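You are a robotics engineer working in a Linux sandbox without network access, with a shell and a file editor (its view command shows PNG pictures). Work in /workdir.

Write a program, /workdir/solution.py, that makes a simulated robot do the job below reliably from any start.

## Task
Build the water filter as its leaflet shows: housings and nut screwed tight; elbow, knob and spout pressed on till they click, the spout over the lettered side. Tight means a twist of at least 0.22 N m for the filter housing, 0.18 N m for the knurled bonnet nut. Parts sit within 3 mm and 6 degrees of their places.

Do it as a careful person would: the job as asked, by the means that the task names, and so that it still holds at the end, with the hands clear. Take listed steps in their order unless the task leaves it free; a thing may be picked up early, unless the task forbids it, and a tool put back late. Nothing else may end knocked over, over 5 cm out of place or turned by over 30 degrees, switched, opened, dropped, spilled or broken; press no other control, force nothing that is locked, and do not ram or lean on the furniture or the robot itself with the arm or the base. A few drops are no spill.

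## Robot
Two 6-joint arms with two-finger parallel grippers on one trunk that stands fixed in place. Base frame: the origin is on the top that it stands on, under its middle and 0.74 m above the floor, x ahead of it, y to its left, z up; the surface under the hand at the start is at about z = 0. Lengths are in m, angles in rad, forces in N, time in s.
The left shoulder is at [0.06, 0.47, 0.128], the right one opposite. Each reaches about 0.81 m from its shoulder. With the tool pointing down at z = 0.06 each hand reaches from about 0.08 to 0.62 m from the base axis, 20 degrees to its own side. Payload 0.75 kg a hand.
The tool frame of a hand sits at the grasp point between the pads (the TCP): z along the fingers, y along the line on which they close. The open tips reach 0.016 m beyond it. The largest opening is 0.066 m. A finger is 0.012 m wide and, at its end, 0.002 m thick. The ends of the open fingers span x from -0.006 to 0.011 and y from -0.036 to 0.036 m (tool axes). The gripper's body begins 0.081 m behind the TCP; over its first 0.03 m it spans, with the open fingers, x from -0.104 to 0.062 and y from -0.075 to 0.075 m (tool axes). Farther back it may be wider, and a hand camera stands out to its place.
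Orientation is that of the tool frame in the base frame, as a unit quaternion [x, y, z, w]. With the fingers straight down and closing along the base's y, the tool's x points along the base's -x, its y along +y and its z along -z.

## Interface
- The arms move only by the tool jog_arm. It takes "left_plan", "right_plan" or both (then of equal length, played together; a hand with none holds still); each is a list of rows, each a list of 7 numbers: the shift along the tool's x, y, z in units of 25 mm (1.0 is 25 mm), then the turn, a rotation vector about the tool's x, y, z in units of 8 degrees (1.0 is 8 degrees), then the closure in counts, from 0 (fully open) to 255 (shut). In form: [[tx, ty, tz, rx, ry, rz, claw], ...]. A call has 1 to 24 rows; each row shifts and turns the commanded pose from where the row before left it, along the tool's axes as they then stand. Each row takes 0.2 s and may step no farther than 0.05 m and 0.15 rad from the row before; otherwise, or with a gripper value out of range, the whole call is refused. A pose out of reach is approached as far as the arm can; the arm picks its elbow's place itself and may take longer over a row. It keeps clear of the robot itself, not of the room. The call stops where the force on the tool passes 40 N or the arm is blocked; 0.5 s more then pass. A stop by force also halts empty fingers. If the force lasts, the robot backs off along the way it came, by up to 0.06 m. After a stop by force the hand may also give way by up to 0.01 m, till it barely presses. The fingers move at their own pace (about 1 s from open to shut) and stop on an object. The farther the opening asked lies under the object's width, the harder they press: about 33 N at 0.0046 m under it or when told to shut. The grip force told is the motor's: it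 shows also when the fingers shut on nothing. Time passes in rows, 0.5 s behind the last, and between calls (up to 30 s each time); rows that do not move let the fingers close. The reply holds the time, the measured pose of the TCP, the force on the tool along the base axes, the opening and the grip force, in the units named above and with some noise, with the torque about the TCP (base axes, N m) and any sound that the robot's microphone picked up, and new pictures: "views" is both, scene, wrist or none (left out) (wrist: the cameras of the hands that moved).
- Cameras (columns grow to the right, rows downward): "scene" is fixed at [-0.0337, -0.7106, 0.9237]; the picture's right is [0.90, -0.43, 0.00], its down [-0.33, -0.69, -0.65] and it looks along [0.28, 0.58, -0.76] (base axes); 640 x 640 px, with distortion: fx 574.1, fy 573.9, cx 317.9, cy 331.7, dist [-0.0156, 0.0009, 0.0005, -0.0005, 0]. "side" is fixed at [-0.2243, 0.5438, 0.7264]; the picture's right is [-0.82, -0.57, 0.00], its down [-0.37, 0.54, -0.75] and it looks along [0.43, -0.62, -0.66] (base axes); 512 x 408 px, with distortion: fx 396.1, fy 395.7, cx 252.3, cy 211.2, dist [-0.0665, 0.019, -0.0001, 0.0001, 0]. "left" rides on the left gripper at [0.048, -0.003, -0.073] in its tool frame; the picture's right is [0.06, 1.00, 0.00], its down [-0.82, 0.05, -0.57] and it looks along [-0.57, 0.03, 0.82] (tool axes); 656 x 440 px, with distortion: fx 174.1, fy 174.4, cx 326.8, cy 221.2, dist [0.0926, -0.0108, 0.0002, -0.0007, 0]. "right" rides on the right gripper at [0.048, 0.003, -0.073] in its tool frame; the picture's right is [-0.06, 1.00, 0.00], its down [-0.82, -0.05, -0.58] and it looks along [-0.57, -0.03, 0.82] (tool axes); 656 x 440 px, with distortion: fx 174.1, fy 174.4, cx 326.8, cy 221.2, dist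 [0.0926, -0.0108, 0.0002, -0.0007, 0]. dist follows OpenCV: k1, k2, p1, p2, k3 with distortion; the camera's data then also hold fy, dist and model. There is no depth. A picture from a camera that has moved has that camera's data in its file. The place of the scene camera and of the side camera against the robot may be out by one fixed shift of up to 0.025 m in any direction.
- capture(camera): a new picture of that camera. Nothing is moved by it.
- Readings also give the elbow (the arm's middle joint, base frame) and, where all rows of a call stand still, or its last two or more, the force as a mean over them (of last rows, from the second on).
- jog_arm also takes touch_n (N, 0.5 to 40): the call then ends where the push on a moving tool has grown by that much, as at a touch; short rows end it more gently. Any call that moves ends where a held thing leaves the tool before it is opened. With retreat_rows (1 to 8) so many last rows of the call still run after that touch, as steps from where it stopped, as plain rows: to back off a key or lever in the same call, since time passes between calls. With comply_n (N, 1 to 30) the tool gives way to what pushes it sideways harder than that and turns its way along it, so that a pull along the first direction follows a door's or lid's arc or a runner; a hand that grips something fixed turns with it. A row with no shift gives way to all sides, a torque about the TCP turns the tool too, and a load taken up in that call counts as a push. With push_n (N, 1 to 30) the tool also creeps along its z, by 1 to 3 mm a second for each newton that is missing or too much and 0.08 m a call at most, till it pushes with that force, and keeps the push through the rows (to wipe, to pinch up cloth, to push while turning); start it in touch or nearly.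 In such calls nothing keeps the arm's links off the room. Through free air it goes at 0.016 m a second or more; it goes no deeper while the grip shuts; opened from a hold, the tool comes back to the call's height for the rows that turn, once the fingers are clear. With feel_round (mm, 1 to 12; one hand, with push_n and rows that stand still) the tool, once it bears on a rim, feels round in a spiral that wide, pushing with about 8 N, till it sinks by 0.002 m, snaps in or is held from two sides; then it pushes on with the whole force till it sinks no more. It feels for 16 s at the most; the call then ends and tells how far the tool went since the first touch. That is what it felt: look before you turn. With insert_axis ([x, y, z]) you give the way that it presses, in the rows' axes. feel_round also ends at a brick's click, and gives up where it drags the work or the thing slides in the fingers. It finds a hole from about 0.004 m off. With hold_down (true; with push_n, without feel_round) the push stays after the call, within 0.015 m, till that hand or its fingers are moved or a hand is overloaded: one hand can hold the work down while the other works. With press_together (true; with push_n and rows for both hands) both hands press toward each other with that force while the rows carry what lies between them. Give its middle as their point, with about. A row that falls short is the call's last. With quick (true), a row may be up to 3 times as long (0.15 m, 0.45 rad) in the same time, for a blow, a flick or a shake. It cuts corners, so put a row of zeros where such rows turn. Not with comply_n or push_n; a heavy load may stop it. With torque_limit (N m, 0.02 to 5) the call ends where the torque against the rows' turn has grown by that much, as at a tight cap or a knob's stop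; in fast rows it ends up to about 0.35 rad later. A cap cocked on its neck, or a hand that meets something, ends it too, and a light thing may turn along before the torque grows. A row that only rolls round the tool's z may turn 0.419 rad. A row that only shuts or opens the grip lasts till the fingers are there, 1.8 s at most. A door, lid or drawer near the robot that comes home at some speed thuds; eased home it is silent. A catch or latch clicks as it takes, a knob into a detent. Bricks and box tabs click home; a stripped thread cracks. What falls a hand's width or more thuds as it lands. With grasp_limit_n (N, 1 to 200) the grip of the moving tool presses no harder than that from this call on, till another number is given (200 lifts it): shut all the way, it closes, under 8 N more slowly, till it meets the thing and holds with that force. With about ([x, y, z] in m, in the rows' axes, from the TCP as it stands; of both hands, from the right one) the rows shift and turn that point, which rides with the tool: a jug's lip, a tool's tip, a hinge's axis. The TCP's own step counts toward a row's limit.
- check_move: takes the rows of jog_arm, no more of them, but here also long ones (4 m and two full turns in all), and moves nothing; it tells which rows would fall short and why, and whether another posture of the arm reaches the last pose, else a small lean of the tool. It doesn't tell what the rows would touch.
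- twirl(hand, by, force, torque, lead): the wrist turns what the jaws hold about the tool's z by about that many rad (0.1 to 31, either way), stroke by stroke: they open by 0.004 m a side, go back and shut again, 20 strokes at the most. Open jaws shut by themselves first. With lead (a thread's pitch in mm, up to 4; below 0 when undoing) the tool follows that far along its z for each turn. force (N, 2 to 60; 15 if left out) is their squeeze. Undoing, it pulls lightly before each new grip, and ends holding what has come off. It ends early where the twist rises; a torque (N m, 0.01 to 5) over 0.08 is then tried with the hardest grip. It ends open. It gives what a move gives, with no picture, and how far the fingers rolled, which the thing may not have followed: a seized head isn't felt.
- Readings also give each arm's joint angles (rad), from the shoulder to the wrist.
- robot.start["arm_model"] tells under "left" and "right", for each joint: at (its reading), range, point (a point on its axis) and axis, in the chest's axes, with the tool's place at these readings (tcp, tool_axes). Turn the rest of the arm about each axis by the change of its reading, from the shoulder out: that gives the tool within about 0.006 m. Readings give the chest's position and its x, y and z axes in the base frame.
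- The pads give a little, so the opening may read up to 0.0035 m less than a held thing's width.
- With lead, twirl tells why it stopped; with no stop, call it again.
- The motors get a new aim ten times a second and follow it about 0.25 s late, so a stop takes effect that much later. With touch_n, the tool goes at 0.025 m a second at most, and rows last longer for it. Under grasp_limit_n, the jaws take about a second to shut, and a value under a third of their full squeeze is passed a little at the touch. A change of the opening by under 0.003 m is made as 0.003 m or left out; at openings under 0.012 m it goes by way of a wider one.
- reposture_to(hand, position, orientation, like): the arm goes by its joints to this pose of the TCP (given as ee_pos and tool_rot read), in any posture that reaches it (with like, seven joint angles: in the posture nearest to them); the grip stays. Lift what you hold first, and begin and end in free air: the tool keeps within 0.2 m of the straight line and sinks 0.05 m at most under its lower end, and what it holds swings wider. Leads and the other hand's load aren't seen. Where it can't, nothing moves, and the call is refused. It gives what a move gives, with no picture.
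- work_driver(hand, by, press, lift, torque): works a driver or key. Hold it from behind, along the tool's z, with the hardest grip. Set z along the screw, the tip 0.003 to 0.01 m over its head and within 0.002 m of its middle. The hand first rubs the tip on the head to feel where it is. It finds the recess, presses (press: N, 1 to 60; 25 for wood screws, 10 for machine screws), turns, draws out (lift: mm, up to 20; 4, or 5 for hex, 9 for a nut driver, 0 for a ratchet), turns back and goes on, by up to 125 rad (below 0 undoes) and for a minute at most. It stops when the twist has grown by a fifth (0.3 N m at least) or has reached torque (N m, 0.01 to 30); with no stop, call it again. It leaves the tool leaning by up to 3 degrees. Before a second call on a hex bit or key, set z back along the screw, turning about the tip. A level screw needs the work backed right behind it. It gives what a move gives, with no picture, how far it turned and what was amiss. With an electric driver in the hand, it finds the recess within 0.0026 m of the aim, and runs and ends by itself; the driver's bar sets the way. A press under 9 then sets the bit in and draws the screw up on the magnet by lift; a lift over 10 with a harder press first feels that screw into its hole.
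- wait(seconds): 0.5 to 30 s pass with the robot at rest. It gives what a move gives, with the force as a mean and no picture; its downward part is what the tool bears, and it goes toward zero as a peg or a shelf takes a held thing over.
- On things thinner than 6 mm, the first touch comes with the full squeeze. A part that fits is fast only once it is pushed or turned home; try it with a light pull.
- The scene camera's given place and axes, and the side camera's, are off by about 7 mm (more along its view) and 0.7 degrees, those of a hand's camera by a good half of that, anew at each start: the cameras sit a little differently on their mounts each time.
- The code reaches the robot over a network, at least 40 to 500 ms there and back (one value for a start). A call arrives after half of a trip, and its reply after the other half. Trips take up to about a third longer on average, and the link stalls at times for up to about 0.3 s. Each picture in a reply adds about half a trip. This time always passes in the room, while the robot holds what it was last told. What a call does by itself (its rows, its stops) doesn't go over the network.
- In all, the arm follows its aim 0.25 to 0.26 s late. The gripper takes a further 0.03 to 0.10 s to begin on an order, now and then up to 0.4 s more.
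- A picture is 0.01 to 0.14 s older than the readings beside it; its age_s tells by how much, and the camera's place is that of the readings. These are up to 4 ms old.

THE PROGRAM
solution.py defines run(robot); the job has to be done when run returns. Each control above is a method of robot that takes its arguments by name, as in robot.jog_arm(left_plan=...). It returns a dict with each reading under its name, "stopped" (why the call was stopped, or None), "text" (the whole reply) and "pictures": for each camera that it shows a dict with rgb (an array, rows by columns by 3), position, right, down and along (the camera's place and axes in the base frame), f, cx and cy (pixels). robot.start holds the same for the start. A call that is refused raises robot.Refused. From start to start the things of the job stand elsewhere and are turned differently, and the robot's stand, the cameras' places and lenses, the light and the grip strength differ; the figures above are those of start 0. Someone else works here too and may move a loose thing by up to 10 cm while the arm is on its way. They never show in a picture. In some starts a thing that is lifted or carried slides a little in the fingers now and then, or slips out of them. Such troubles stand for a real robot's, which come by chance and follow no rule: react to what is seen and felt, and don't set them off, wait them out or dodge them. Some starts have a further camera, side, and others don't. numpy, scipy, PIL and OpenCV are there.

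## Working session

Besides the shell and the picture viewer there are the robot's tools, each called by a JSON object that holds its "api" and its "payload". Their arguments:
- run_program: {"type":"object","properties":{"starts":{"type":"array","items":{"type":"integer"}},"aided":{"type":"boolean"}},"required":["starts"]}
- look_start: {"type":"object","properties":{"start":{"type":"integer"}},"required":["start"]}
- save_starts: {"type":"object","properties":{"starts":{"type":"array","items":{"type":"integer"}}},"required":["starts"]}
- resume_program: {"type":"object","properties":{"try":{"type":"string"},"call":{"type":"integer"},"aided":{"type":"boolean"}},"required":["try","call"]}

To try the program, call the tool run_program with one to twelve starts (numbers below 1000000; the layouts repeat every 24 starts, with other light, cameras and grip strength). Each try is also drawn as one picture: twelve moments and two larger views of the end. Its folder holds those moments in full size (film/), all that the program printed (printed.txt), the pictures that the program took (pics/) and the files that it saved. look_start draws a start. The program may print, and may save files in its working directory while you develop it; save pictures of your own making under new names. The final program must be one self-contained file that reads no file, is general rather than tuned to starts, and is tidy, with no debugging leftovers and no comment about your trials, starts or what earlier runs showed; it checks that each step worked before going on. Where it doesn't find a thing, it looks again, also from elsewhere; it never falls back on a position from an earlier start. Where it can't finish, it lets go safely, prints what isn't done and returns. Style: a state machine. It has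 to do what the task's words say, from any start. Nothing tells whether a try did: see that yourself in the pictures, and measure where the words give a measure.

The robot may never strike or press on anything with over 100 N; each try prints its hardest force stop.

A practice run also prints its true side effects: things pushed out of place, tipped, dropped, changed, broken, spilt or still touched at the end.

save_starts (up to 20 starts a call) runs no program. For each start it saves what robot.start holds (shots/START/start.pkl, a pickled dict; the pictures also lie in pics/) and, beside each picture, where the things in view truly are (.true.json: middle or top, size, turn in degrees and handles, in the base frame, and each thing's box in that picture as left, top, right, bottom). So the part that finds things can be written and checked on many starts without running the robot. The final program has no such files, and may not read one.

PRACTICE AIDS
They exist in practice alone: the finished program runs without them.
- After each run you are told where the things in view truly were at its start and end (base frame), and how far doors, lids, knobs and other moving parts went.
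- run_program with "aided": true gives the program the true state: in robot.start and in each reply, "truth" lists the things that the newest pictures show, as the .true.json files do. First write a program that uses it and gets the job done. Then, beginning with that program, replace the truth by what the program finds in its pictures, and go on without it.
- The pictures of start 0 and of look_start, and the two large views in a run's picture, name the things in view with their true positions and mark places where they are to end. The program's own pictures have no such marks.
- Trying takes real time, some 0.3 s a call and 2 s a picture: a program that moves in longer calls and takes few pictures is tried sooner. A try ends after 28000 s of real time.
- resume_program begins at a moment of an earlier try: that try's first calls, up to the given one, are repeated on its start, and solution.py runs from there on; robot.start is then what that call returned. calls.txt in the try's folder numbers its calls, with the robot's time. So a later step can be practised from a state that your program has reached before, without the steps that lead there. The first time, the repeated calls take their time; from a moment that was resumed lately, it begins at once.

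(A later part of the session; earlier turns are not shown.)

```bash
cd /workdir && cat src/f_room.py src/g_search.py
```

```text
# ------------------------------------------------------------------- room

HAND_BOXES = ((-25, 25, 75, -105, -81), (-104, -50, 22, -140, -92), (-50, 30, 28, -190, -105),
              (25, 62, 17, -110, -66))    # rail, far camera, motor, near camera: x, half y and z in MM
ROOMY = 0.025
TALLEST = 0.14
LOOKOUTS = np.array([    # x, y toward the arm's own side, the hand's turn and its lean
    (0.19, 0.06, 0, 0), (0.30, 0.17, 0, -18), (0.27, 0.22, 0, 12), (0.14, 0.25, 0, 10), (0.24, 0.34, 90, 10),
    (0.18, 0.15, 90, -25), (0.20, 0.22, 170, 0), (0.28, 0.04, 180, -25), (0.19, 0.05, 135, 15)])


def hand_points(gap):
    """Points all over the hand, in the tool's axes."""
    points = []
    for side in (-1, 1):
        corners = finger_corners(gap, side)
        for level in np.vstack([np.linspace(corners[:4], corners[4:8], 8), corners[None, 8:]]):
            points += [level, (level + level[[1, 3, 0, 2]]) / 2]
    for x0, x1, y, z0, z1 in HAND_BOXES:
        lines = [np.linspace(a, b, int((b - a) / 18) + 2) for a, b in ((x0, x1), (-y, y), (z0, z1))]
        points.append(np.stack(np.meshgrid(*lines), -1).reshape(-1, 3) * MM)
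    return np.vstack(points)


def fits_hand(shape, hold, gap):
    """Whether the hand, at this pose in the shape's axes, keeps off it."""
    points = carry(inverse(hold), shape.hull) / MM
    body = min(outside(np.maximum((x0, -y, z0) - points, points - (x1, y, z1))).min() for x0, x1, y, z0, z1 in HAND_BOXES)
    return body > 5 and (shape.round or shape.distance(carry(hold, hand_points(gap))).min() > 3 * MM)


def arm_points(arm, joints, on_tool):
    """The points that ride on the tool, then eight along the middle of the forearm."""
    elbow, wrist, _ = arm.links(joints)
    return np.vstack([carry(arm.tool(joints), on_tool), np.linspace(elbow, wrist, 8)])


class Room:
    """What is known to stand on the table, and ways for the arms that keep clear of it."""

    def __init__(self, arms, things):
        self.arms, self.things = arms, things
        self.tours = 0

    def around(self, *left_out):
        return [thing for thing in self.things if thing.place is not None and thing not in left_out]

    def clearance(self, arm, way, gap, left_out=(), load=None, floor=0, alone=False):
        """For each posture of the way, how far hand, load and forearm stay from everything."""
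        on_tool = hand_points(gap)
        spare = 8 * MM * ramp(on_tool[:, 2], -0.03, FINGERTIP)    # fingertips are meant to come close
        if load is not None:
            on_tool, spare = np.vstack([on_tool, load]), np.r_[spare, np.zeros(len(load))]
        points = np.vstack([arm_points(arm, joints, on_tool) for joints in way])
        free = np.minimum(points[:, 2] - floor, 0.1)
        for thing in self.around(*left_out):
            near = norm(points - thing.middle()) < thing.shape.radius + 0.07
            if near.any():
                free[near] = np.minimum(free[near], thing.distance(points[near]))
        for other in self.arms:
            if other is not arm and not alone:
                free = np.minimum(free, norm(points - carry(other.tool(), Z * -0.1)) - 0.14)
        return (free.reshape(len(way), -1) + np.r_[spare, [-0.04] * 8]).min(1)

    def effort(self, arm, tool, rise, gap, part):
        """How awkward it is for the arm to come down to the tool pose at a part."""
        way = [arm.above(tool, height) for height in (0, rise / 2, rise)]
        if abs(tool[2, 1]) > 0.6 or tool[2, 2] > -0.2 or not all(arm.reaches(each) for each in way):
            return np.inf
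        joints = [arm.joints_for(each) for each in way]
        free = self.clearance(arm, joints, gap, [part], alone=True) / MM
        seen = unhidden(PINCH + np.outer((0, 0.01), X), tool, carry(tool, EYE), [
            thing for thing in self.around(part) if thing.middle()[2] > tool[2, 3]])
        roll = max(abs(each[3]) for each in joints)
        return (np.mean(np.maximum(20 - free, 0)) / 4 + max(7 - free.min(), 0) * 3 + 10 * abs(tool[2, 1])
                + 4 * ramp(arm.overreach(tool), -0.06, 0) + 0.1 * abs(joints[0][5]) + 3 * sum(~seen)
                + 0.5 * roll + 12 * ramp(roll, 1.15, 1.45) ** 2
                + 45 * ramp(arm.crowding(joints[0]), -0.012, 0.008) ** 2)

    def free_spots(self, part, *near):
        """A few places on the table with room around them, not far from the given points."""
        spots = np.mgrid[0.12:0.39:0.02, -0.34:0.35:0.02, 0:1].reshape(3, -1).T
        space = np.min([thing.distance(spots + Z * 0.01) for thing in self.around(part)], axis=0)
        merit = np.minimum(space, 0.11) - 0.08 * sum(norm(spots - point) for point in near)
        for _ in range(5):
            best = np.where(space > 0.045, merit, merit - 1).argmax()
            merit[norm(spots - spots[best]) < 0.07] -= 0.5
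            yield spots[best]

    def routes(self, arm, goal):
        """Ways to a posture by their corners: the straight one, higher ones, then roundabout ones."""
        start, end = arm.tool(), arm.tool(goal)
        yield [goal]
        for lift, aside in product((0, -0.4), (0, 0.25, -0.25)):
            for extra in (0, 0.03, 0.06, 0.1, 0.15):
                level = max(start[2, 3], end[2, 3]) + extra
                up = arm.line(start, raised(start, level - start[2, 3]), 0.03)
                down = arm.line(end, raised(end, level - end[2, 3]), 0.03)[::-1]
                over = [up[-1] * (1 - u) + down[0] * u + [aside, lift, 0, 0, 0, 0] for u in (0.25, 0.75)]
                yield up + over + down + [goal]

    def travel(self, arm, tool, left_out=(), load=None, floor=0, **options):
        """Takes the arm to a tool pose by the first way that is clear."""
        gap = arm.gap if load is not None else max(arm.gap, OPENING * (1 - arm.claw / 255))
        goal = arm.nearest(tool)
        ends = self.clearance(arm, [arm.joints, goal], gap, left_out, load, floor) - 2 * MM
        best_margin, best = -np.inf, None
        for corners in self.routes(arm, goal):
            way = [q for a, b in zip([arm.joints] + corners, corners) if norm(b - a) > 1e-3 for q in arm.between(a, b)]
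            way = way or [goal]
            gone = np.cumsum(norm(np.diff([arm.joints] + way, axis=0))) * 0.04
            wanted = np.minimum(ROOMY, np.minimum(ends[0] + gone, ends[1] + gone[-1] - gone))
            free = self.clearance(arm, way, gap, left_out, load, floor)
            margin = (free - wanted).min() + min(free.min() - min(ends.min(), 10 * MM), 0) * 10
            if margin < max(best_margin + MM, -0.045):
                continue
            if arm.barred(way[::len(way) // 24 + 1]):
                margin = min(margin, 0) - 0.05
            if margin > best_margin:
                best_margin, best = margin, way
            if margin >= -3 * MM:
                break
        if best is None:
            raise Trouble("there is no clear way")
        note("travel", len(best), "margin", round(best_margin / MM), "ends", np.round(ends / MM))  #D
        return arm.follow(best, in_the_open=True, **options)

    def park(self, arm, floor=0):
        spot = pose([0.27, 0.42 * arm.side, 0.22], pointing(-90 * DEG * arm.side))
        if norm((arm.tool() - spot)[:3, 3]) > 0.04:
            self.travel(arm, spot, floor=floor)

    def make_way(self, arm, floor=0):
        self.park(self.arms[arm is self.arms[0]], floor)

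    def tour(self):
        """Views of the whole table, from other angles each time."""
        views, change = [], np.sin(self.tours * np.array([0.7, 2, 1.3, 4])) * (0.02, 0.03, 40, 5)
        self.tours += 1
        for arm in self.arms:
            self.make_way(arm, TALLEST)
            arm.set_opening(OPENING)
            for x, y, yaw, lean in LOOKOUTS + change:
                tool = pose([x, y * arm.side - 0.02, 0.2], pointing(-yaw * DEG * arm.side, lean * DEG))
                if arm.leeway(tool) > 5 * MM:
                    views.append(self.travel(arm, tool, floor=TALLEST, rest=3, look=True))
        return views

    def circle(self, point, distance, floor=0):
        """Views of a point from three sides, the second one from straight above."""
        arm, views = min(self.arms, key=lambda arm: abs(norm(point - arm.shoulder) - 0.33)), []
        self.make_way(arm, floor)
        arm.set_opening(OPENING)
        outward = np.arctan2(*(point - arm.shoulder)[1::-1])
        for side, lean in ((-110, -20), (0, 15), (110, -20)):
            for lift, aside in product((0, 0.02, 0.04, 0.07, 0.1, 0.14), (0, -25, 25, -50, 50)):
                tool = pose(point + Z * lift, pointing(outward + (side + aside) * DEG, lean * DEG)) @ pose(-Z * distance)
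                free = self.clearance(arm, [arm.nearest(tool)], OPENING, floor=floor)[0]
                if free > ROOMY and arm.leeway(tool) > 5 * MM:
                    views.append(self.travel(arm, tool, floor=floor, rest=2, look=True))
                    break
        return views
# ------------------------------------------------------------------ search

TABLE = np.mgrid[-100:520:4, -620:500:4, 0:1].T[0] * MM
CONVINCING = {    # the likeness that proves a thing from the lookouts, in the order in which they are sought
    "gasket": 0.3, "rack": 0.3, "housing": 0.3, "carbon cartridge": 0.3, "sediment cartridge": 0.3, "knob": 0.4,
    "check valve": 0.2, "valve core": 0.25, "stopper": 0.35, "elbow": 0.26, "spout": 0.38, "bonnet nut": 0.4,
    "collar": 0.25}


def ground(points, others):
    """The points, set down on the table or on the plate of the base or rack."""
    points = points * [1, 1, 0]
    for thing in others:
        if thing.kind in ("base", "rack"):
            plate = thing.shape.solids[0]
            over = (abs(carry(inverse(thing.place), points))[..., :2] < plate.half[:2]).all(-1)
            points[over, 2] = plate.place[2, 3] + plate.half[2]
    return points


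def nearness(view, points):
    return np.minimum(0.3 / norm(points - view.camera()[:3, 3]), 1.2) ** 4


def visibility(view, point, others):
    """How well the view shows the surroundings of a point."""
    camera, points = view.camera(), point + np.vstack([grid(0.01, 0.01), grid(0.03, 0.03) + Z * 0.03])
    free = sample(view.free, view.pixels(carry(inverse(camera), points[None])))[0]
    return free.any() and np.mean(free * unhidden(points, pose(), camera[:3, 3], others)) ** 2 * nearness(view, point)


def best_views(views, point, others):
    ranks = {view: visibility(view, point, others) for view in views}
    return [view for view in sorted(views, key=ranks.get, reverse=True)[:4] if ranks[view] > 0.03]


def unexplained(view, others):
    """The pixels that show none of the known things, or only the flat top of one."""
    mask = view.free.copy()
    for thing in others:
        for solid in thing.shape.solids:
            points = carry(inverse(view.camera()) @ thing.place @ solid.place, solid.hull)
            points = points[points[:, 2] > 0.01]
            if len(points):
                cv2.polylines(mask, [view.polygon(points)], True, 0, 7)
                if thing.kind == "leaflet" or not isinstance(solid, Slab):
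                    cv2.fillConvexPoly(mask, view.polygon(points), 0)
    return mask


def spots(views, shape, heights, others):
    """Places over which the views agree on something unknown of the shape's colour, the likeliest first."""
    floor = ground(TABLE, others)
    total, weight = np.log(0.02) * 0.2, 0.2
    for view in views:
        mask = unexplained(view, others)
        cue = cv2.GaussianBlur(ramp(cv2.magnitude(*cv2.split(view.edge_map(1.0))[:2]), 0.3, 0.9) * mask, (0, 0), 3)
        if shape.colours - {"steel"}:
            cue = (cue + 0.25) * np.max([view.colour_map(colour) for colour in shape.colours], axis=0)
        for height in heights:
            pixels = view.pixels(carry(inverse(view.camera()), floor + Z * height).astype(np.float32))
            clear = sample(mask, pixels) * nearness(view, floor) / len(heights)
            total += clear * np.log(sample(cv2.GaussianBlur(cue, (0, 0), 2), pixels) + 0.02)
            weight += clear
    size = np.ptp(shape.hull, axis=0)[:2].min()
    odds = cv2.GaussianBlur(np.exp(total / weight), (0, 0), size / 0.016)
    while odds.max() > 0.035:
        spot = floor.reshape(-1, 3)[odds.argmax()]
        odds[norm((floor - spot)[..., :2]) < size / 2 + 0.012] = 0
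        yield spot


def find_leaflet(views, others):
    """The leaflet stands at the far side of the table and faces the robot."""
    shape, found = SHAPES["leaflet"], []
    for y in (-0.4, -0.2, 0, 0.2, 0.4):
        near = best_views(views, np.array([0.4, y, 0.02]), others)
        guesses = [pose([0.4, y, 0]) @ spun(angle * DEG) for angle in range(-15, 16, 3)]
        if near:
            _, place = slide(near, shape, guesses, grid(0.11, 8 * MM), others, 2.0)[0]
            place, _ = fit(near, shape, place, (10, 10, 0.1, 0.1, 0.1, 3), others, reaches=(8, 6, 4, 3, 2))
            found.append((likeness(views, shape, place, others=others)[0], place))
    return ranked(found)[0]


def clashes(shape, place, others):
    """Whether the shape would pass through the table or another thing, other than as it does in a seat."""
    points = carry(place, shape.hull[shape.hull[:, 2] > shape.peg][::3])
    depth = -min([points[:, 2].min()] + [other.distance(points).min() for other in others])
    return depth > 4 * MM and (shape.peg > 0 or tilt(place) > 45 * DEG)


def polish(views, shape, place, others):
    """Spins, tips and shifts the shape by ever smaller steps, to where it matches best."""

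    def best(places, step):
        shifts = np.vstack([grid(2 * step, step) + Z * step * level for level in range(-3, 4)])
        found = slide(views, shape, places, shifts, others, 2.0)
        return next((place for _, place in found if not clashes(shape, place, others)), found[0][1])

    for span in (30, 15, 7.5):
        step = (0.6 + span * shape.radius * 1.5) * MM
        place = best([place @ spun(angle * DEG) for angle in np.linspace(-0.2, 0.2, 25) * span ** 2], step)
        place = best([about(carry(place, Z * height), turn(vector * DEG)) @ place for vector in grid(span, span / 3)
                      for height in (shape.peg, shape.middle[2]) if norm(vector) < 1.1 * span], step)
    return fit(views, shape, place, (4, 4, 4, 6, 6, 6), others, pose(carry(place, shape.middle)))[0]


def examine(views, shape, spot, rests, others):
    """The best match of the shape near the spot, in one of the given rests, as (likeness, place)."""
    views, found = best_views(views, spot + Z * 0.01, others), []
    for rest in rests * bool(views):
        hull = carry(rest, shape.hull)
        if spot[2] + hull[:, 2].min() < -MM:
            continue
        span = norm(hull[hull[:, 2] < 0.035, :2]).max()
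        count = 1 if shape.round and abs(rest[2, 2]) > 0.99 else int(np.clip(span / (2 * MM), 24, 60))
        places = [pose(spot) @ spun(2 * np.pi * k / count) @ rest for k in range(count)]
        found += slide(views, shape, places, grid(span + 8 * MM, max(2 * MM, span / 16)), others, 2.0)[:2]
    fits = [fit(views, shape, place, (5, 5, 1, 0.1, 0.1, 8), others, reaches=(5, 3, 2, 2))[0]
            for _, place in ranked(found)[:3]]
    fits = [place for place in fits if not any(other.distance(carry(place, shape.middle[None])) < 0 for other in others)]
    return (slide(views, shape, fits, np.zeros((1, 3)), others) + [(0, None)])[0]


def stands(kind):
    """The places in which a thing stands: a peg in a hole of the rack, a gasket on its rest or off it."""
    return [pose(Z * height) for height in ((0.012, 0) if kind == "gasket" else (-SHAPES[kind].peg,))]


def leads(views, shape, rests, others):
    """Where the shape may be, in one of the given rests, as (likeness, place), best first."""
    levels, found = min((carry(rest, shape.hull)[:, 2] for rest in rests), key=np.ptp), [(0, None)]
    heights = np.linspace(max(levels.min(), 0), min(levels.max(), 0.1), 5)[1::2]
    for count, spot in enumerate(spots(views, shape, heights, others)):
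        found = ranked(found + [examine(views, shape, spot, rests, others)])
        if found[0][0] > 0.6 - 0.04 * count:
            break
    return found


def guesses(views, thing, others):
    """The few likeliest places of a thing that may stand or lie."""
    places = []
    for score, place in ranked(leads(views, thing.shape, stands(thing.kind), others)
                               + leads(views, thing.shape, thing.shape.falls(), others)):
        if score > 0.12 and all(norm(carry(place - other, thing.shape.middle)) > 0.015 for other in places):
            note("  lead", round(score, 2), np.round(carry(place, thing.shape.middle) / MM), round(tilt(place) / DEG))  #D
            places.append(place)
    return places[:3]


def survey(room, views):
    """Places all things that stand as they should."""
    unknown = {kind: [thing for thing in room.things if thing.kind == kind] for kind in ("leaflet", *CONVINCING)}
    score, place = find_leaflet(views, room.around())
    unknown["leaflet"][0].place = place if score > 0.2 else None
    for kind, enough in CONVINCING.items():
        for thing in unknown[kind]:
            score, place = leads(views, thing.shape, stands(kind)[:1], room.around())[0]
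            thing.place = place if score > enough else None
            note("found", kind, round(score, 2), place is not None and np.round(place[:3, 3] / MM))  #D
    first, second = unknown["gasket"]
    if first.place is not None and second.place is not None:    # their rests lie in line
        along = spun(np.arctan2(*(first.place - second.place)[1::-1, 3]))
        first.place, second.place = (pose(thing.place[:3, 3]) @ along for thing in (first, second))
    pair = unknown["carbon cartridge"] + unknown["sediment cartridge"]
    places, others = [thing.place for thing in pair], room.around(*pair)
    pair[0].place, pair[1].place = max(places, places[::-1], key=lambda order: sum(
        likeness(best_views(views, place[:3, 3], others), thing.shape, place, others=others)[0]
        for thing, place in zip(pair, order) if place is not None))


def identify(views, thing, others):
    """How the thing truly stands, leans or lies near its supposed place, as (likeness, place)."""
    shape, (foot, middle) = thing.shape, ground(np.array([thing.place[:3, 3], thing.middle()]), others)
    found = ranked([examine(views, shape, foot, stands(thing.kind), others)]
                   + [examine(views, shape, middle, [rest], others) for rest in shape.falls()])
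    if found[0][0] > 0.55:
        return found[0]
    propped = examine(views, shape, middle * [1, 1, 0] + Z * 0.012, shape.falls(), [])
    note("  rests", [(round(s, 2), p is not None and round(tilt(p) / DEG)) for s, p in [propped] + found[:3]])  #D
    for place in [thing.place] + [place for score, place in found[:2] + [propped] if score > 0.12]:
        place = polish(views, shape, place, others)
        found.append((0.87 * likeness(views, shape, place, others=others)[0], place))
        note("  polished", round(found[-1][0], 2), round(tilt(place) / DEG))  #D
    return ranked([(score, place) for score, place in found if score > 0 and not clashes(shape, place, others)] + [(0, None)])[0]
```

```bash
cd /workdir && ls runs | tail -20; ls runs/037_start108 runs/037_start113; cat dev/nt.sh dev/sum.sh dev/hooks.py dev/res.py
```

```text
032_start49
033_start49
034_start49
035_start49
036_start100
036_start101
036_start102
036_start104
036_start105
036_start106
037_start103
037_start107
037_start108
037_start109
037_start110
037_start111
037_start112
037_start113
037_start114
037_start115
runs/037_start108:
calls.txt
film.png
log.pkl
notes.txt
printed.txt
snaps.pkl
solution.py

runs/037_start113:
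calls.txt
film.png
log.pkl
notes.txt
printed.txt
snaps.pkl
solution.py
#!/bin/bash
# nt.sh RUN START FROM TO [regex] [width]
awk -F'[][]' -v a=$3 -v b=$4 '$2>=a && $2<=b' /workdir/runs/$(printf %03d $1)_start$2/notes.txt | grep -E "${5:-.}" | sed -E 's/\[ +/[/g; s/ +/ /g' | cut -c1-${6:-100}
#!/bin/bash
# sum.sh RUN [regex]: per start, the notable notes
for d in /workdir/runs/$(printf %03d $1)_start*; do s=${d##*start}; echo "--- $s: pecks $(grep -c '  peck' $d/notes.txt) $(grep ' == ' $d/notes.txt | tail -1 | cut -c1-80)"
awk -v rx="${2:-TROUBLE|SLID|== (align|rock|set_down)|Traceback}" '/ == /{k=$4" "$5} /\] hold/{h=$0} $0~rx{ if($0~/SLID/) print h, k, "SLID"; else print $0 }' $d/notes.txt | sed -E 's/\[ +/[/g; s/ +/ /g; s/gap 0[.0-9]+//' | cut -c1-100 | head -${3:-14}; done
# ======== development hooks
import resource,pickle,time,traceback,base64,zlib
np.set_printoptions(suppress=True,linewidth=200,precision=3)
LOG=[];SNAPS=[];CHECK={};NF=None;T0=time.time();N0=0
NAMES={'base':'filter base','rack':'fittings rack','check valve':'green check valve','elbow':'inlet elbow','gasket':'red gasket','sediment cartridge':'pleated sediment cartridge','carbon cartridge':'carbon cartridge','stopper':'cartridge stopper','housing':'filter housing','valve core':'brass valve core','bonnet nut':'knurled bonnet nut','knob':'blue tap knob','collar':'spout collar','spout':'gooseneck spout'}
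def note(*a): print('[%d]'%(len(LOG)-1+N0),*a,file=NF,flush=True)
def log(tag,r):
    d={k:v for k,v in r.items() if k!='pictures'};d['pictures']={c:dict(p) for c,p in r.get('pictures',{}).items()}
    for p in d['pictures'].values(): p['at']=PF.tell();pickle.dump(cv2.imencode('.png',p.pop('rgb'))[1],PF)
    d['tag']=tag;LOG.append(d)
    extra=[l for l in r['text'].splitlines() if not l.startswith(('t:','left_','right_','chest','left joints','right joints'))] if tag not in('start','check_move') else []
    if extra: note('SAID',' | '.join(extra)[:300])
class Proxy:
    def __init__(s,robot): s.robot=robot;s.start=robot.start;s.Refused=robot.Refused;log('start',s.start)
    def __getattr__(s,n):
        def f(**k):
            r=getattr(s.robot,n)(**k);log(n,r);LOG[-1]['args']=k;return r
        return f
def truths(kind,last=False):
    out=[]
    for e in LOG[::-1]:
        for t in e.get('truth') or []:
            if t['name']==NAMES[kind] and all(norm(np.subtract(t['centre'],o['centre']))>.02 for o in out): out.append(t)
        if last and e['pictures']: break
    return out
def tplace(kind,t):
    off={'elbow':[7.5,0,0],'spout':[0,20.5,0]}.get(kind,[0,0,0])
    return pose([*t['centre'][:2],t['foot_top_z'][0]])@spun(t['yaw']*DEG)@pose(np.array(off)*MM)
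def snap(job,view,tag,part=None):
    part=part or job.part
    SNAPS.append(dict(i=view.index,arm=view.arm.name,errors=view.arm.errors.copy(),balance=view.arm.balance,tag=tag,part=job.room.things.index(part),things=[(t.kind,t.place) for t in job.room.things]))
    b=truths('base');p=truths(part.kind,True)
    if b and p and part.place is not None and tag!='close':
        t=min(p,key=lambda t:norm(t['centre']-part.middle()));B=tplace('base',b[0])
        note('  TRUE',tag,np.round(carry(inverse(B),np.array(t['centre']))/MM,1),t['foot_top_z'],'yaw',t['yaw']-b[0]['yaw'],'tilt',t['tilt'],'| mine',np.round(carry(inverse(job.base.place),part.middle())/MM,1),round(tilt(part.place)/DEG),'| base',b[0]['centre'][:2],b[0]['yaw'])
_init=View.__init__
def _vi(s,*a): _init(s,*a);s.index=len(LOG)-1
View.__init__=_vi
def freeze(job):
    T=job.room.things
    def enc(v):
        if isinstance(v,Thing): return ('T',T.index(v))
        if isinstance(v,Arm): return ('A',job.arms.index(v))
        if isinstance(v,Step): return ('S',STEPS.index(v))
        if isinstance(v,View): return ('V',None)
        if isinstance(v,Plan): return ('P',enc(vars(v)))
        if isinstance(v,Grip): return ('G',vars(v))
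        if isinstance(v,tuple): return ('U',[enc(x) for x in v])
        if isinstance(v,Shape): return ('W',v.solids[0].skin[:2])
        if isinstance(v,list): return ('L',[enc(x) for x in v if not isinstance(x,View)])
        if isinstance(v,dict): return ('D',[(enc(a),enc(b)) for a,b in v.items()])
        return ('V',copy.deepcopy(v))
    return dict(job={k:enc(v) for k,v in vars(job).items() if k not in('room','robot')},tours=job.room.tours,places=[t.place for t in T],arms=[{k:enc(v) for k,v in vars(a).items() if k!='robot'} for a in job.arms])
def thaw(job,c):
    T=job.room.things
    def dec(e):
        k,v=e
        return Plan(**dec(v)) if k=='P' else Grip(**v) if k=='G' else tuple(map(dec,v)) if k=='U' else Shape(Wires(*v)) if k=='W' else T[v] if k=='T' else job.arms[v] if k=='A' else STEPS[v] if k=='S' else [dec(x) for x in v] if k=='L' else {dec(a):dec(b) for a,b in v} if k=='D' else v
    for k,v in c['job'].items(): setattr(job,k,dec(v))
    for t,p in zip(T,c['places']): t.place=p
    for a,d in zip(job.arms,c['arms']): vars(a).update({k:dec(v) for k,v in d.items()})
    job.room.tours=c['tours'];return getattr(job,c['state'])
class Halt(BaseException): pass
def halt(job,name): return False
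def checkpoint(job,state):
    CHECK[len(LOG)-1+N0]=dict(freeze(job),state=state.__name__);note('==',state.__name__,job.step.kind if job.step else '','t',LOG[-1].get('t'),'real',round(time.time()-T0),'cpu',round(time.process_time()),'MB',resource.getrusage(0).ru_maxrss//1000)
    if halt(job,state.__name__): raise Halt
RESUME=None
def resumed(job):
    global N0
    if RESUME: N0,c=pickle.loads(zlib.decompress(base64.b64decode(RESUME)));return thaw(job,c)
def main(job): job.run()
def run(robot):
    global NF,PF
    PF=open('pngs.pkl','wb');NF=open('notes.txt','w');job=Job(Proxy(robot))
    try: main(job)
    except Halt: pass
    except Exception: note(traceback.format_exc());print(traceback.format_exc()[-70:])
    finally: PF.close();pickle.dump(LOG,open('log.pkl','wb'));pickle.dump(dict(snaps=SNAPS,check=CHECK),open('snaps.pkl','wb'))
"""python dev/res.py RUN START CALL [state] -> dev/_resume.py"""
import sys,glob,pickle,zlib,base64
d=glob.glob(f'/workdir/runs/{int(sys.argv[1]):03d}_start{sys.argv[2]}')[0];n=int(sys.argv[3]);c=pickle.load(open(d+'/snaps.pkl','rb'))['check'][n]
if len(sys.argv)>4:c['state']=sys.argv[4]
open('/workdir/dev/_resume.py','w').write('RESUME=%r\n'%base64.b64encode(zlib.compress(pickle.dumps((n,c)))));print(d,c['state'])
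```

```bash
cd /workdir && grep -E " == |TROUBLE" runs/037_start113/notes.txt | sed -E 's/ real.*//' | awk -F'[][]' '$2>=300 && $2<=480' | cut -c1-100; cat runs/037_start113/printed.txt
```

```text
[302] == fasten sediment cartridge t 645.3
[302] == inspect sediment cartridge t 645.3
[303] == choose sediment cartridge t 647.2
[303] == choose_grip carbon cartridge t 647.2
[305] == approach carbon cartridge t None
[312] == grasp carbon cartridge t 662.1
[314] == bring carbon cartridge t 666.5
[318] == insert carbon cartridge t 676.2
[327] == release carbon cartridge t 688.3
[330] == fasten carbon cartridge t 693.0
[330] == inspect carbon cartridge t 693.0
[331] == choose carbon cartridge t 695.1
[331] == choose_grip stopper t 695.1
[335] == approach stopper t None
[343] == grasp stopper t 722.9
[345] == bring stopper t 727.2
[351] == insert stopper t 739.3
[359] == release stopper t 750.0
[362] == fasten stopper t 755.2
[362] == press stopper t 755.2
[381] == inspect stopper t 789.2
[382] == choose stopper t 791.1
[382] == choose_grip stopper t 791.1
[386] == approach stopper t None
[392] == grasp stopper t 811.0
[394] == bring stopper t 815.3
[399] == insert stopper t 825.1
[413] == release stopper t 842.7
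[416] == fasten stopper t 847.6
[416] == press stopper t 847.6
[426] TROUBLE it does not go home
[426] == recover stopper t 865.1
[432] == choose stopper t 871.4
[432] == search stopper t 871.4
stopper, press: it does not go home
stopper, search: it is nowhere to be seen
stopper, search: it is nowhere to be seen
stopper, search: it is nowhere to be seen
stopper, search: it is nowhere to be seen
stopper, search: it is nowhere to be seen
stopper, search: it is nowhere to be seen
stopper, search: it is nowhere to be seen
stopper, search: it is nowhere to be seen
Not done: stopper, housing, housing, valve core, bonnet nut, knob, collar, spout
```

View /workdir/runs/037_start113/film.png

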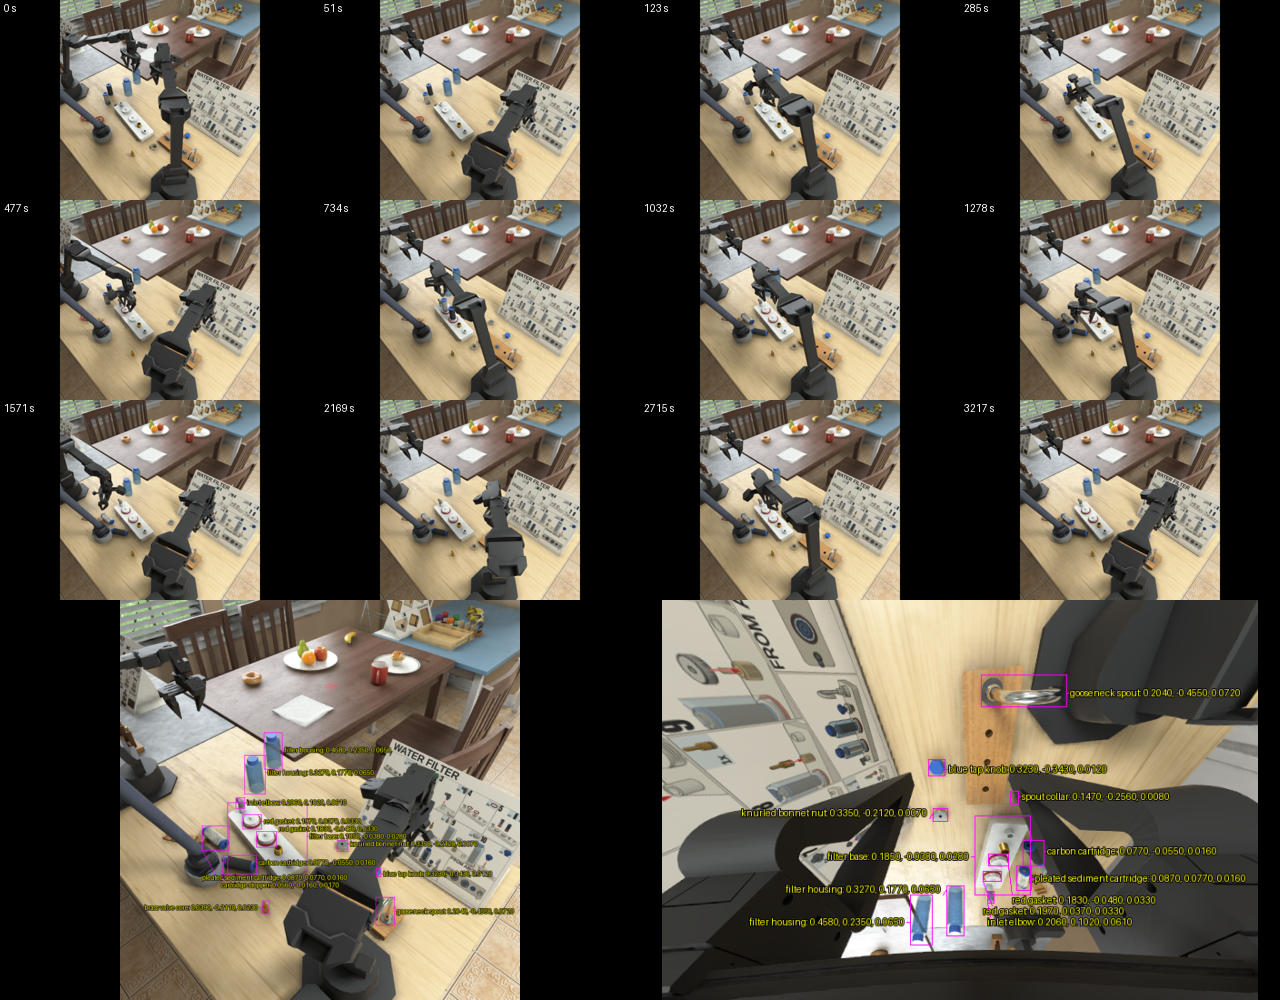

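```bash
cd /workdir && dev/nt.sh 37 113 345 436 . 170 | grep -v "base moved \[-\?0" 
```

```text
[345] == bring stopper t 727.2 real 1789 cpu 285 MB 292
[347] travel 24 margin 2 ends [19. 20.]
[349] hold [-0.3 0.1 -0.1 -0.1 2.5 0.1] [0.3 0.32] gap 0.0126
[349] host [-0.742 -0.076 -0. ]
[351] hold [0.1 -0.1 -0.5 -0.1 1.7 0. ] [0.33 0.32] gap 0.0126
[351] == insert stopper t 739.3 real 1804 cpu 287 MB 292
[351] creep [-0.9 -0.4 -9.7]
[352] creep [-0.3 0.9 -3. ]
[353] creep [-0.1 0.6 0.4]
[353] sink [0.8 -0.5 130.6] 0.1 [4. 13.2 4. ] [-0.28 -0.04 -0.04]
[354] sink [0.9 -0.4 128. ] 0.1 [3.5 12.4 3.8] [-0.32 -0.04 -0.01]
[355] sink [0.4 -0.5 126.5] 0.1 [3.4 15.1 6.7] [-0.36 0.02 0. ]
[356] hold [-0.1 -0.2 -0.6 0. 2.2 -0. ] [0.5 0.48] gap 0.0126
[356] sink [0.4 -0.4 126.5] 0.1 [4.3 14.9 6.7] [-0.33 0.03 -0.03]
[357] sink [0.4 -0.4 124.1] 0.1 [1.6 5.7 10.7] [-0.27 0. -0.03]
[358] sink [-0.4 -0.3 123.2] 0.1 [1.3 8.1 11.9] [-0.38 0.04 -0.01]
[359] sink [-1.1 -0.1 123.4] 0.1 [2.3 12.1 14.4] [-0.36 0.27 -0.01]
[359] end 123.3 [2.3 12.1 14.4] [-0.36 0.27 -0.01]
[359] == release stopper t 750.0 real 1820 cpu 287 MB 292
[362] == fasten stopper t 755.2 real 1828 cpu 288 MB 292
[362] == press stopper t 755.2 real 1828 cpu 288 MB 292
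[362] PRESS left 1.5 0
[363] travel 22 margin 4 ends [36. 58.]
[365] travel 18 margin 10 ends [58. 38.]
[366] base moved [-1.4 0.3 -0. 1. -2.6 4.4] [0.65]
[367] creep [0.6 0.1 -6.1]
[368] creep [-0.3 -0.7 0.9]
[368] sink [-0.7 0.2 146.5] 0.1 [-1.4 2. 2.6] [-0.14 0.08 -0.02]
[369] sink [0.4 0.6 144.8] 0.1 [2.8 -9.3 13.3] [0.35 0.12 0.03]
[370] sink [1. 1.4 144.4] 0.1 [3.4 -7.4 12.8] [0.41 0.19 0.02]
[371] sink [0.8 1.5 144.3] 4.1 [2.1 -3.4 5.9] [-0.25 0.07 0.01]
[372] sink [0.7 1.5 144.2] 8.1 [2. -8.4 12.2] [-0.02 0.04 -0.01]
[373] sink [-0.2 0.8 143.7] 12.1 [1.1 -2.8 13.6] [-0.18 0.18 0. ]
[374] sink [-0.4 0.6 142.7] 16.1 [0. -3. 14.1] [-0.09 0.19 0.04]
[375] sink [-0.2 0.5 142. ] 16.1 [0.2 -3.3 28.7] [0.28 0.29 0.03]
[376] sink [-0. 0.5 142. ] 16.1 [0.3 -4.7 29. ] [0.34 0.32 0.02]
[377] sink [-0.5 0.5 142. ] 20.1 [2.6 -7.6 23.6] [0.27 0.36 0.06]
[378] sink [-0.7 0.4 142. ] 24.1 [-1.4 3.4 21. ] [-0.34 0.15 0.01]
[379] sink [-0.6 0.4 142. ] 28.1 [-0.9 -2.6 27.9] [-0.05 0.05 0.03]
[380] sink [-0.6 0.3 142. ] 32.1 [-0.5 -3.4 33.5] [-0.07 0.26 0.04]
[380] pressed 119.7 [-0.5 -3.4 33.5]
[381] == inspect stopper t 789.2 real 1878 cpu 290 MB 292
[382] INSPECT stopper 0.39 [-0.2 0.3 9.4 0.5 -0.4 -0.4] at seat 0.26
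[382] == choose stopper t 791.1 real 1881 cpu 291 MB 292
[382] == choose_grip stopper t 791.1 real 1881 cpu 291 MB 292
[383] travel 18 margin 19 ends [44. 58.]
[386] PLAN stopper right 0.4 leeway 16.0 tips 13.5 lean 0 yaws 30 -8 rest False
[386] == approach stopper t None real 1892 cpu 294 MB 292
[387] travel 10 margin 14 ends [58. 37.]
[388] part moved [-1.3 -0.3 0.1 0.1 -0.1 -0. ] [0.446]
[390] creep [-0.8 0.8 -7.3]
[391] creep [-0.9 0.5 -0.7]
[392] part moved [0.2 0.3 0.2 0. -0. -0. ] [0.356]
[392] creep [-1. 0.7 0.1]
[392] == grasp stopper t 811.0 real 1900 cpu 295 MB 292
[393] gap 0.0126
[393] pinch [2.1 -0.1 11.8] gap 0.0126
[394] == bring stopper t 815.3 real 1905 cpu 295 MB 292
[396] travel 17 margin 2 ends [20. 20.]
[397] hold [-0.1 -0.1 0.4 0.1 0.6 0. ] [0.49 0.48] gap 0.0126
[397] base moved [1.3 -0.3 -0.3 6.1 1.8 -0.1] [0.516]
[397] host [0.959 -0.825 -0. ]
[399] hold [0.1 0.1 -0.2 0. 0.7 0. ] [0.57 0.55] gap 0.0126
[399] == insert stopper t 825.1 real 1918 cpu 296 MB 292
[399] creep [0.6 -1.5 -7.7]
[400] creep [0.2 -0.5 -2.6]
[401] creep [-0.4 -0.7 -0.9]
[401] sink [-0.1 1.4 131.9] 0.1 [1.1 1.3 4.8] [-0.28 0.2 -0.01]
[402] sink [0.2 1.2 130. ] 0.1 [0.1 1. 6.1] [-0.25 0.2 -0.02]
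[403] sink [0.7 1.3 127.9] 0.1 [0.2 1.4 4.3] [-0.21 0.24 -0.03]
[404] sink [0.6 0.9 127. ] 0.1 [1.4 4. 7.4] [-0.28 0.2 -0.01]
[405] sink [0.6 0.9 127. ] 0.1 [0.9 3.3 7.4] [-0.3 0.22 -0.01]
[406] hold [-0. 0.2 0. -0. 0.6 0. ] [0.55 0.53] gap 0.0126
[406] sink [0.6 0.9 127. ] 0.1 [1.3 3. 8.1] [-0.26 0.24 0.01]
[407] sink [-0.4 1.5 125.2] 0.1 [1.7 5. 10.7] [-0.34 0.22 0. ]
[408] sink [-1.5 1.5 125.2] 0.1 [1.1 3.3 10.4] [-0.34 0.22 -0.04]
[409] sink [-1.5 1.5 125.2] 4.1 [1.8 3.5 6.7] [0.02 0.18 0.04]
[410] sink [-1.1 1.5 124.2] 8.1 [1.2 4.8 8.9] [-0.21 0.08 0.01]
[411] sink [-1.6 1.4 121.2] 8.1 [1.2 1.7 16.5] [-0.32 0.28 -0.01]
[412] sink [-2.1 1.4 120.4] 8.1 [2.8 3. 20.7] [-0.42 0.3 -0.02]
[413] sink [-2.2 1.5 120.1] 8.1 [1.6 4.1 21.1] [-0.44 0.3 0. ]
[413] end 120.1 [1.6 4.1 21.1] [-0.44 0.3 0. ]
[413] == release stopper t 842.7 real 1949 cpu 297 MB 292
[416] == fasten stopper t 847.6 real 1959 cpu 298 MB 292
[416] == press stopper t 847.6 real 1959 cpu 298 MB 292
[416] PRESS right 0.8 0
[417] travel 11 margin 13 ends [36. 38.]
[419] creep [-0.7 -1.3 -6.5]
[420] creep [-0.7 -0.1 -0.1]
[420] sink [-0.2 0.7 144.2] 0.1 [0.5 2.9 5.1] [-0.3 -0.01 0. ]
[421] sink [-0.3 0.5 141.9] 0.1 [1.9 6.3 11.5] [-0.47 0.02 0.05]
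[422] sink [-0.3 0.6 141.8] 0.1 [2.6 8.1 15.9] [-0.44 0.03 0.05]
[423] sink [-0.2 0.6 141.9] 4.1 [3. 10. 8.9] [0.16 0.1 -0.02]
[424] sink [-0.1 0.6 141.8] 8.1 [2.3 7.4 11.8] [-0.21 0.08 0.02]
[425] sink [3.7 0.5 136.5] 12.1 [0.1 1.3 5.1] [-0.34 0.1 -0.02]
[425] pressed 114.6 [0.1 1.3 5.1]
[426] TROUBLE it does not go home
[426] == recover stopper t 865.1 real 1984 cpu 300 MB 292
[432] == choose stopper t 871.4 real 1988 cpu 300 MB 292
[432] == search stopper t 871.4 real 1988 cpu 300 MB 292
[434] travel 23 margin 14 ends [50. 37.]
```

```bash
cd /workdir && grep -E " == |TROUBLE" runs/037_start108/notes.txt | sed -E 's/ real.*//' | grep -n spout | head -24 | cut -c1-100; dev/nt.sh 37 113 416 440 "SAID|CHECK" 260
```

```text
145:[923] == scrutinise spout t 1514.1
146:[932] == choose_grip spout t 1530.4
147:[934] == approach spout t None
148:[943] == grasp spout t 1579.8
149:[945] == bring spout t 1583.3
150:[952] == insert spout t 1601.1
151:[962] == release spout t 1612.8
152:[965] == fasten spout t 1619.0
153:[965] == sight spout t 1619.0
155:[975] == recover spout t 1641.1
156:[981] == choose spout t 1676.0
157:[981] == search spout t 1676.0
158:[1039] == choose spout t 1903.4
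159:[1039] == scrutinise spout t 1903.4
160:[1052] == choose_grip spout t 1954.2
161:[1054] == approach spout t None
163:[1060] == recover spout t 1995.4
164:[1066] == choose spout t 2001.5
165:[1066] == search spout t 2001.5
167:[1226] == recover spout t 2531.8
168:[1232] == choose spout t 2567.2
169:[1232] == search spout t 2567.2
171:[1309] == recover spout t 2745.1
172:[1315] == choose spout t 2780.5
```

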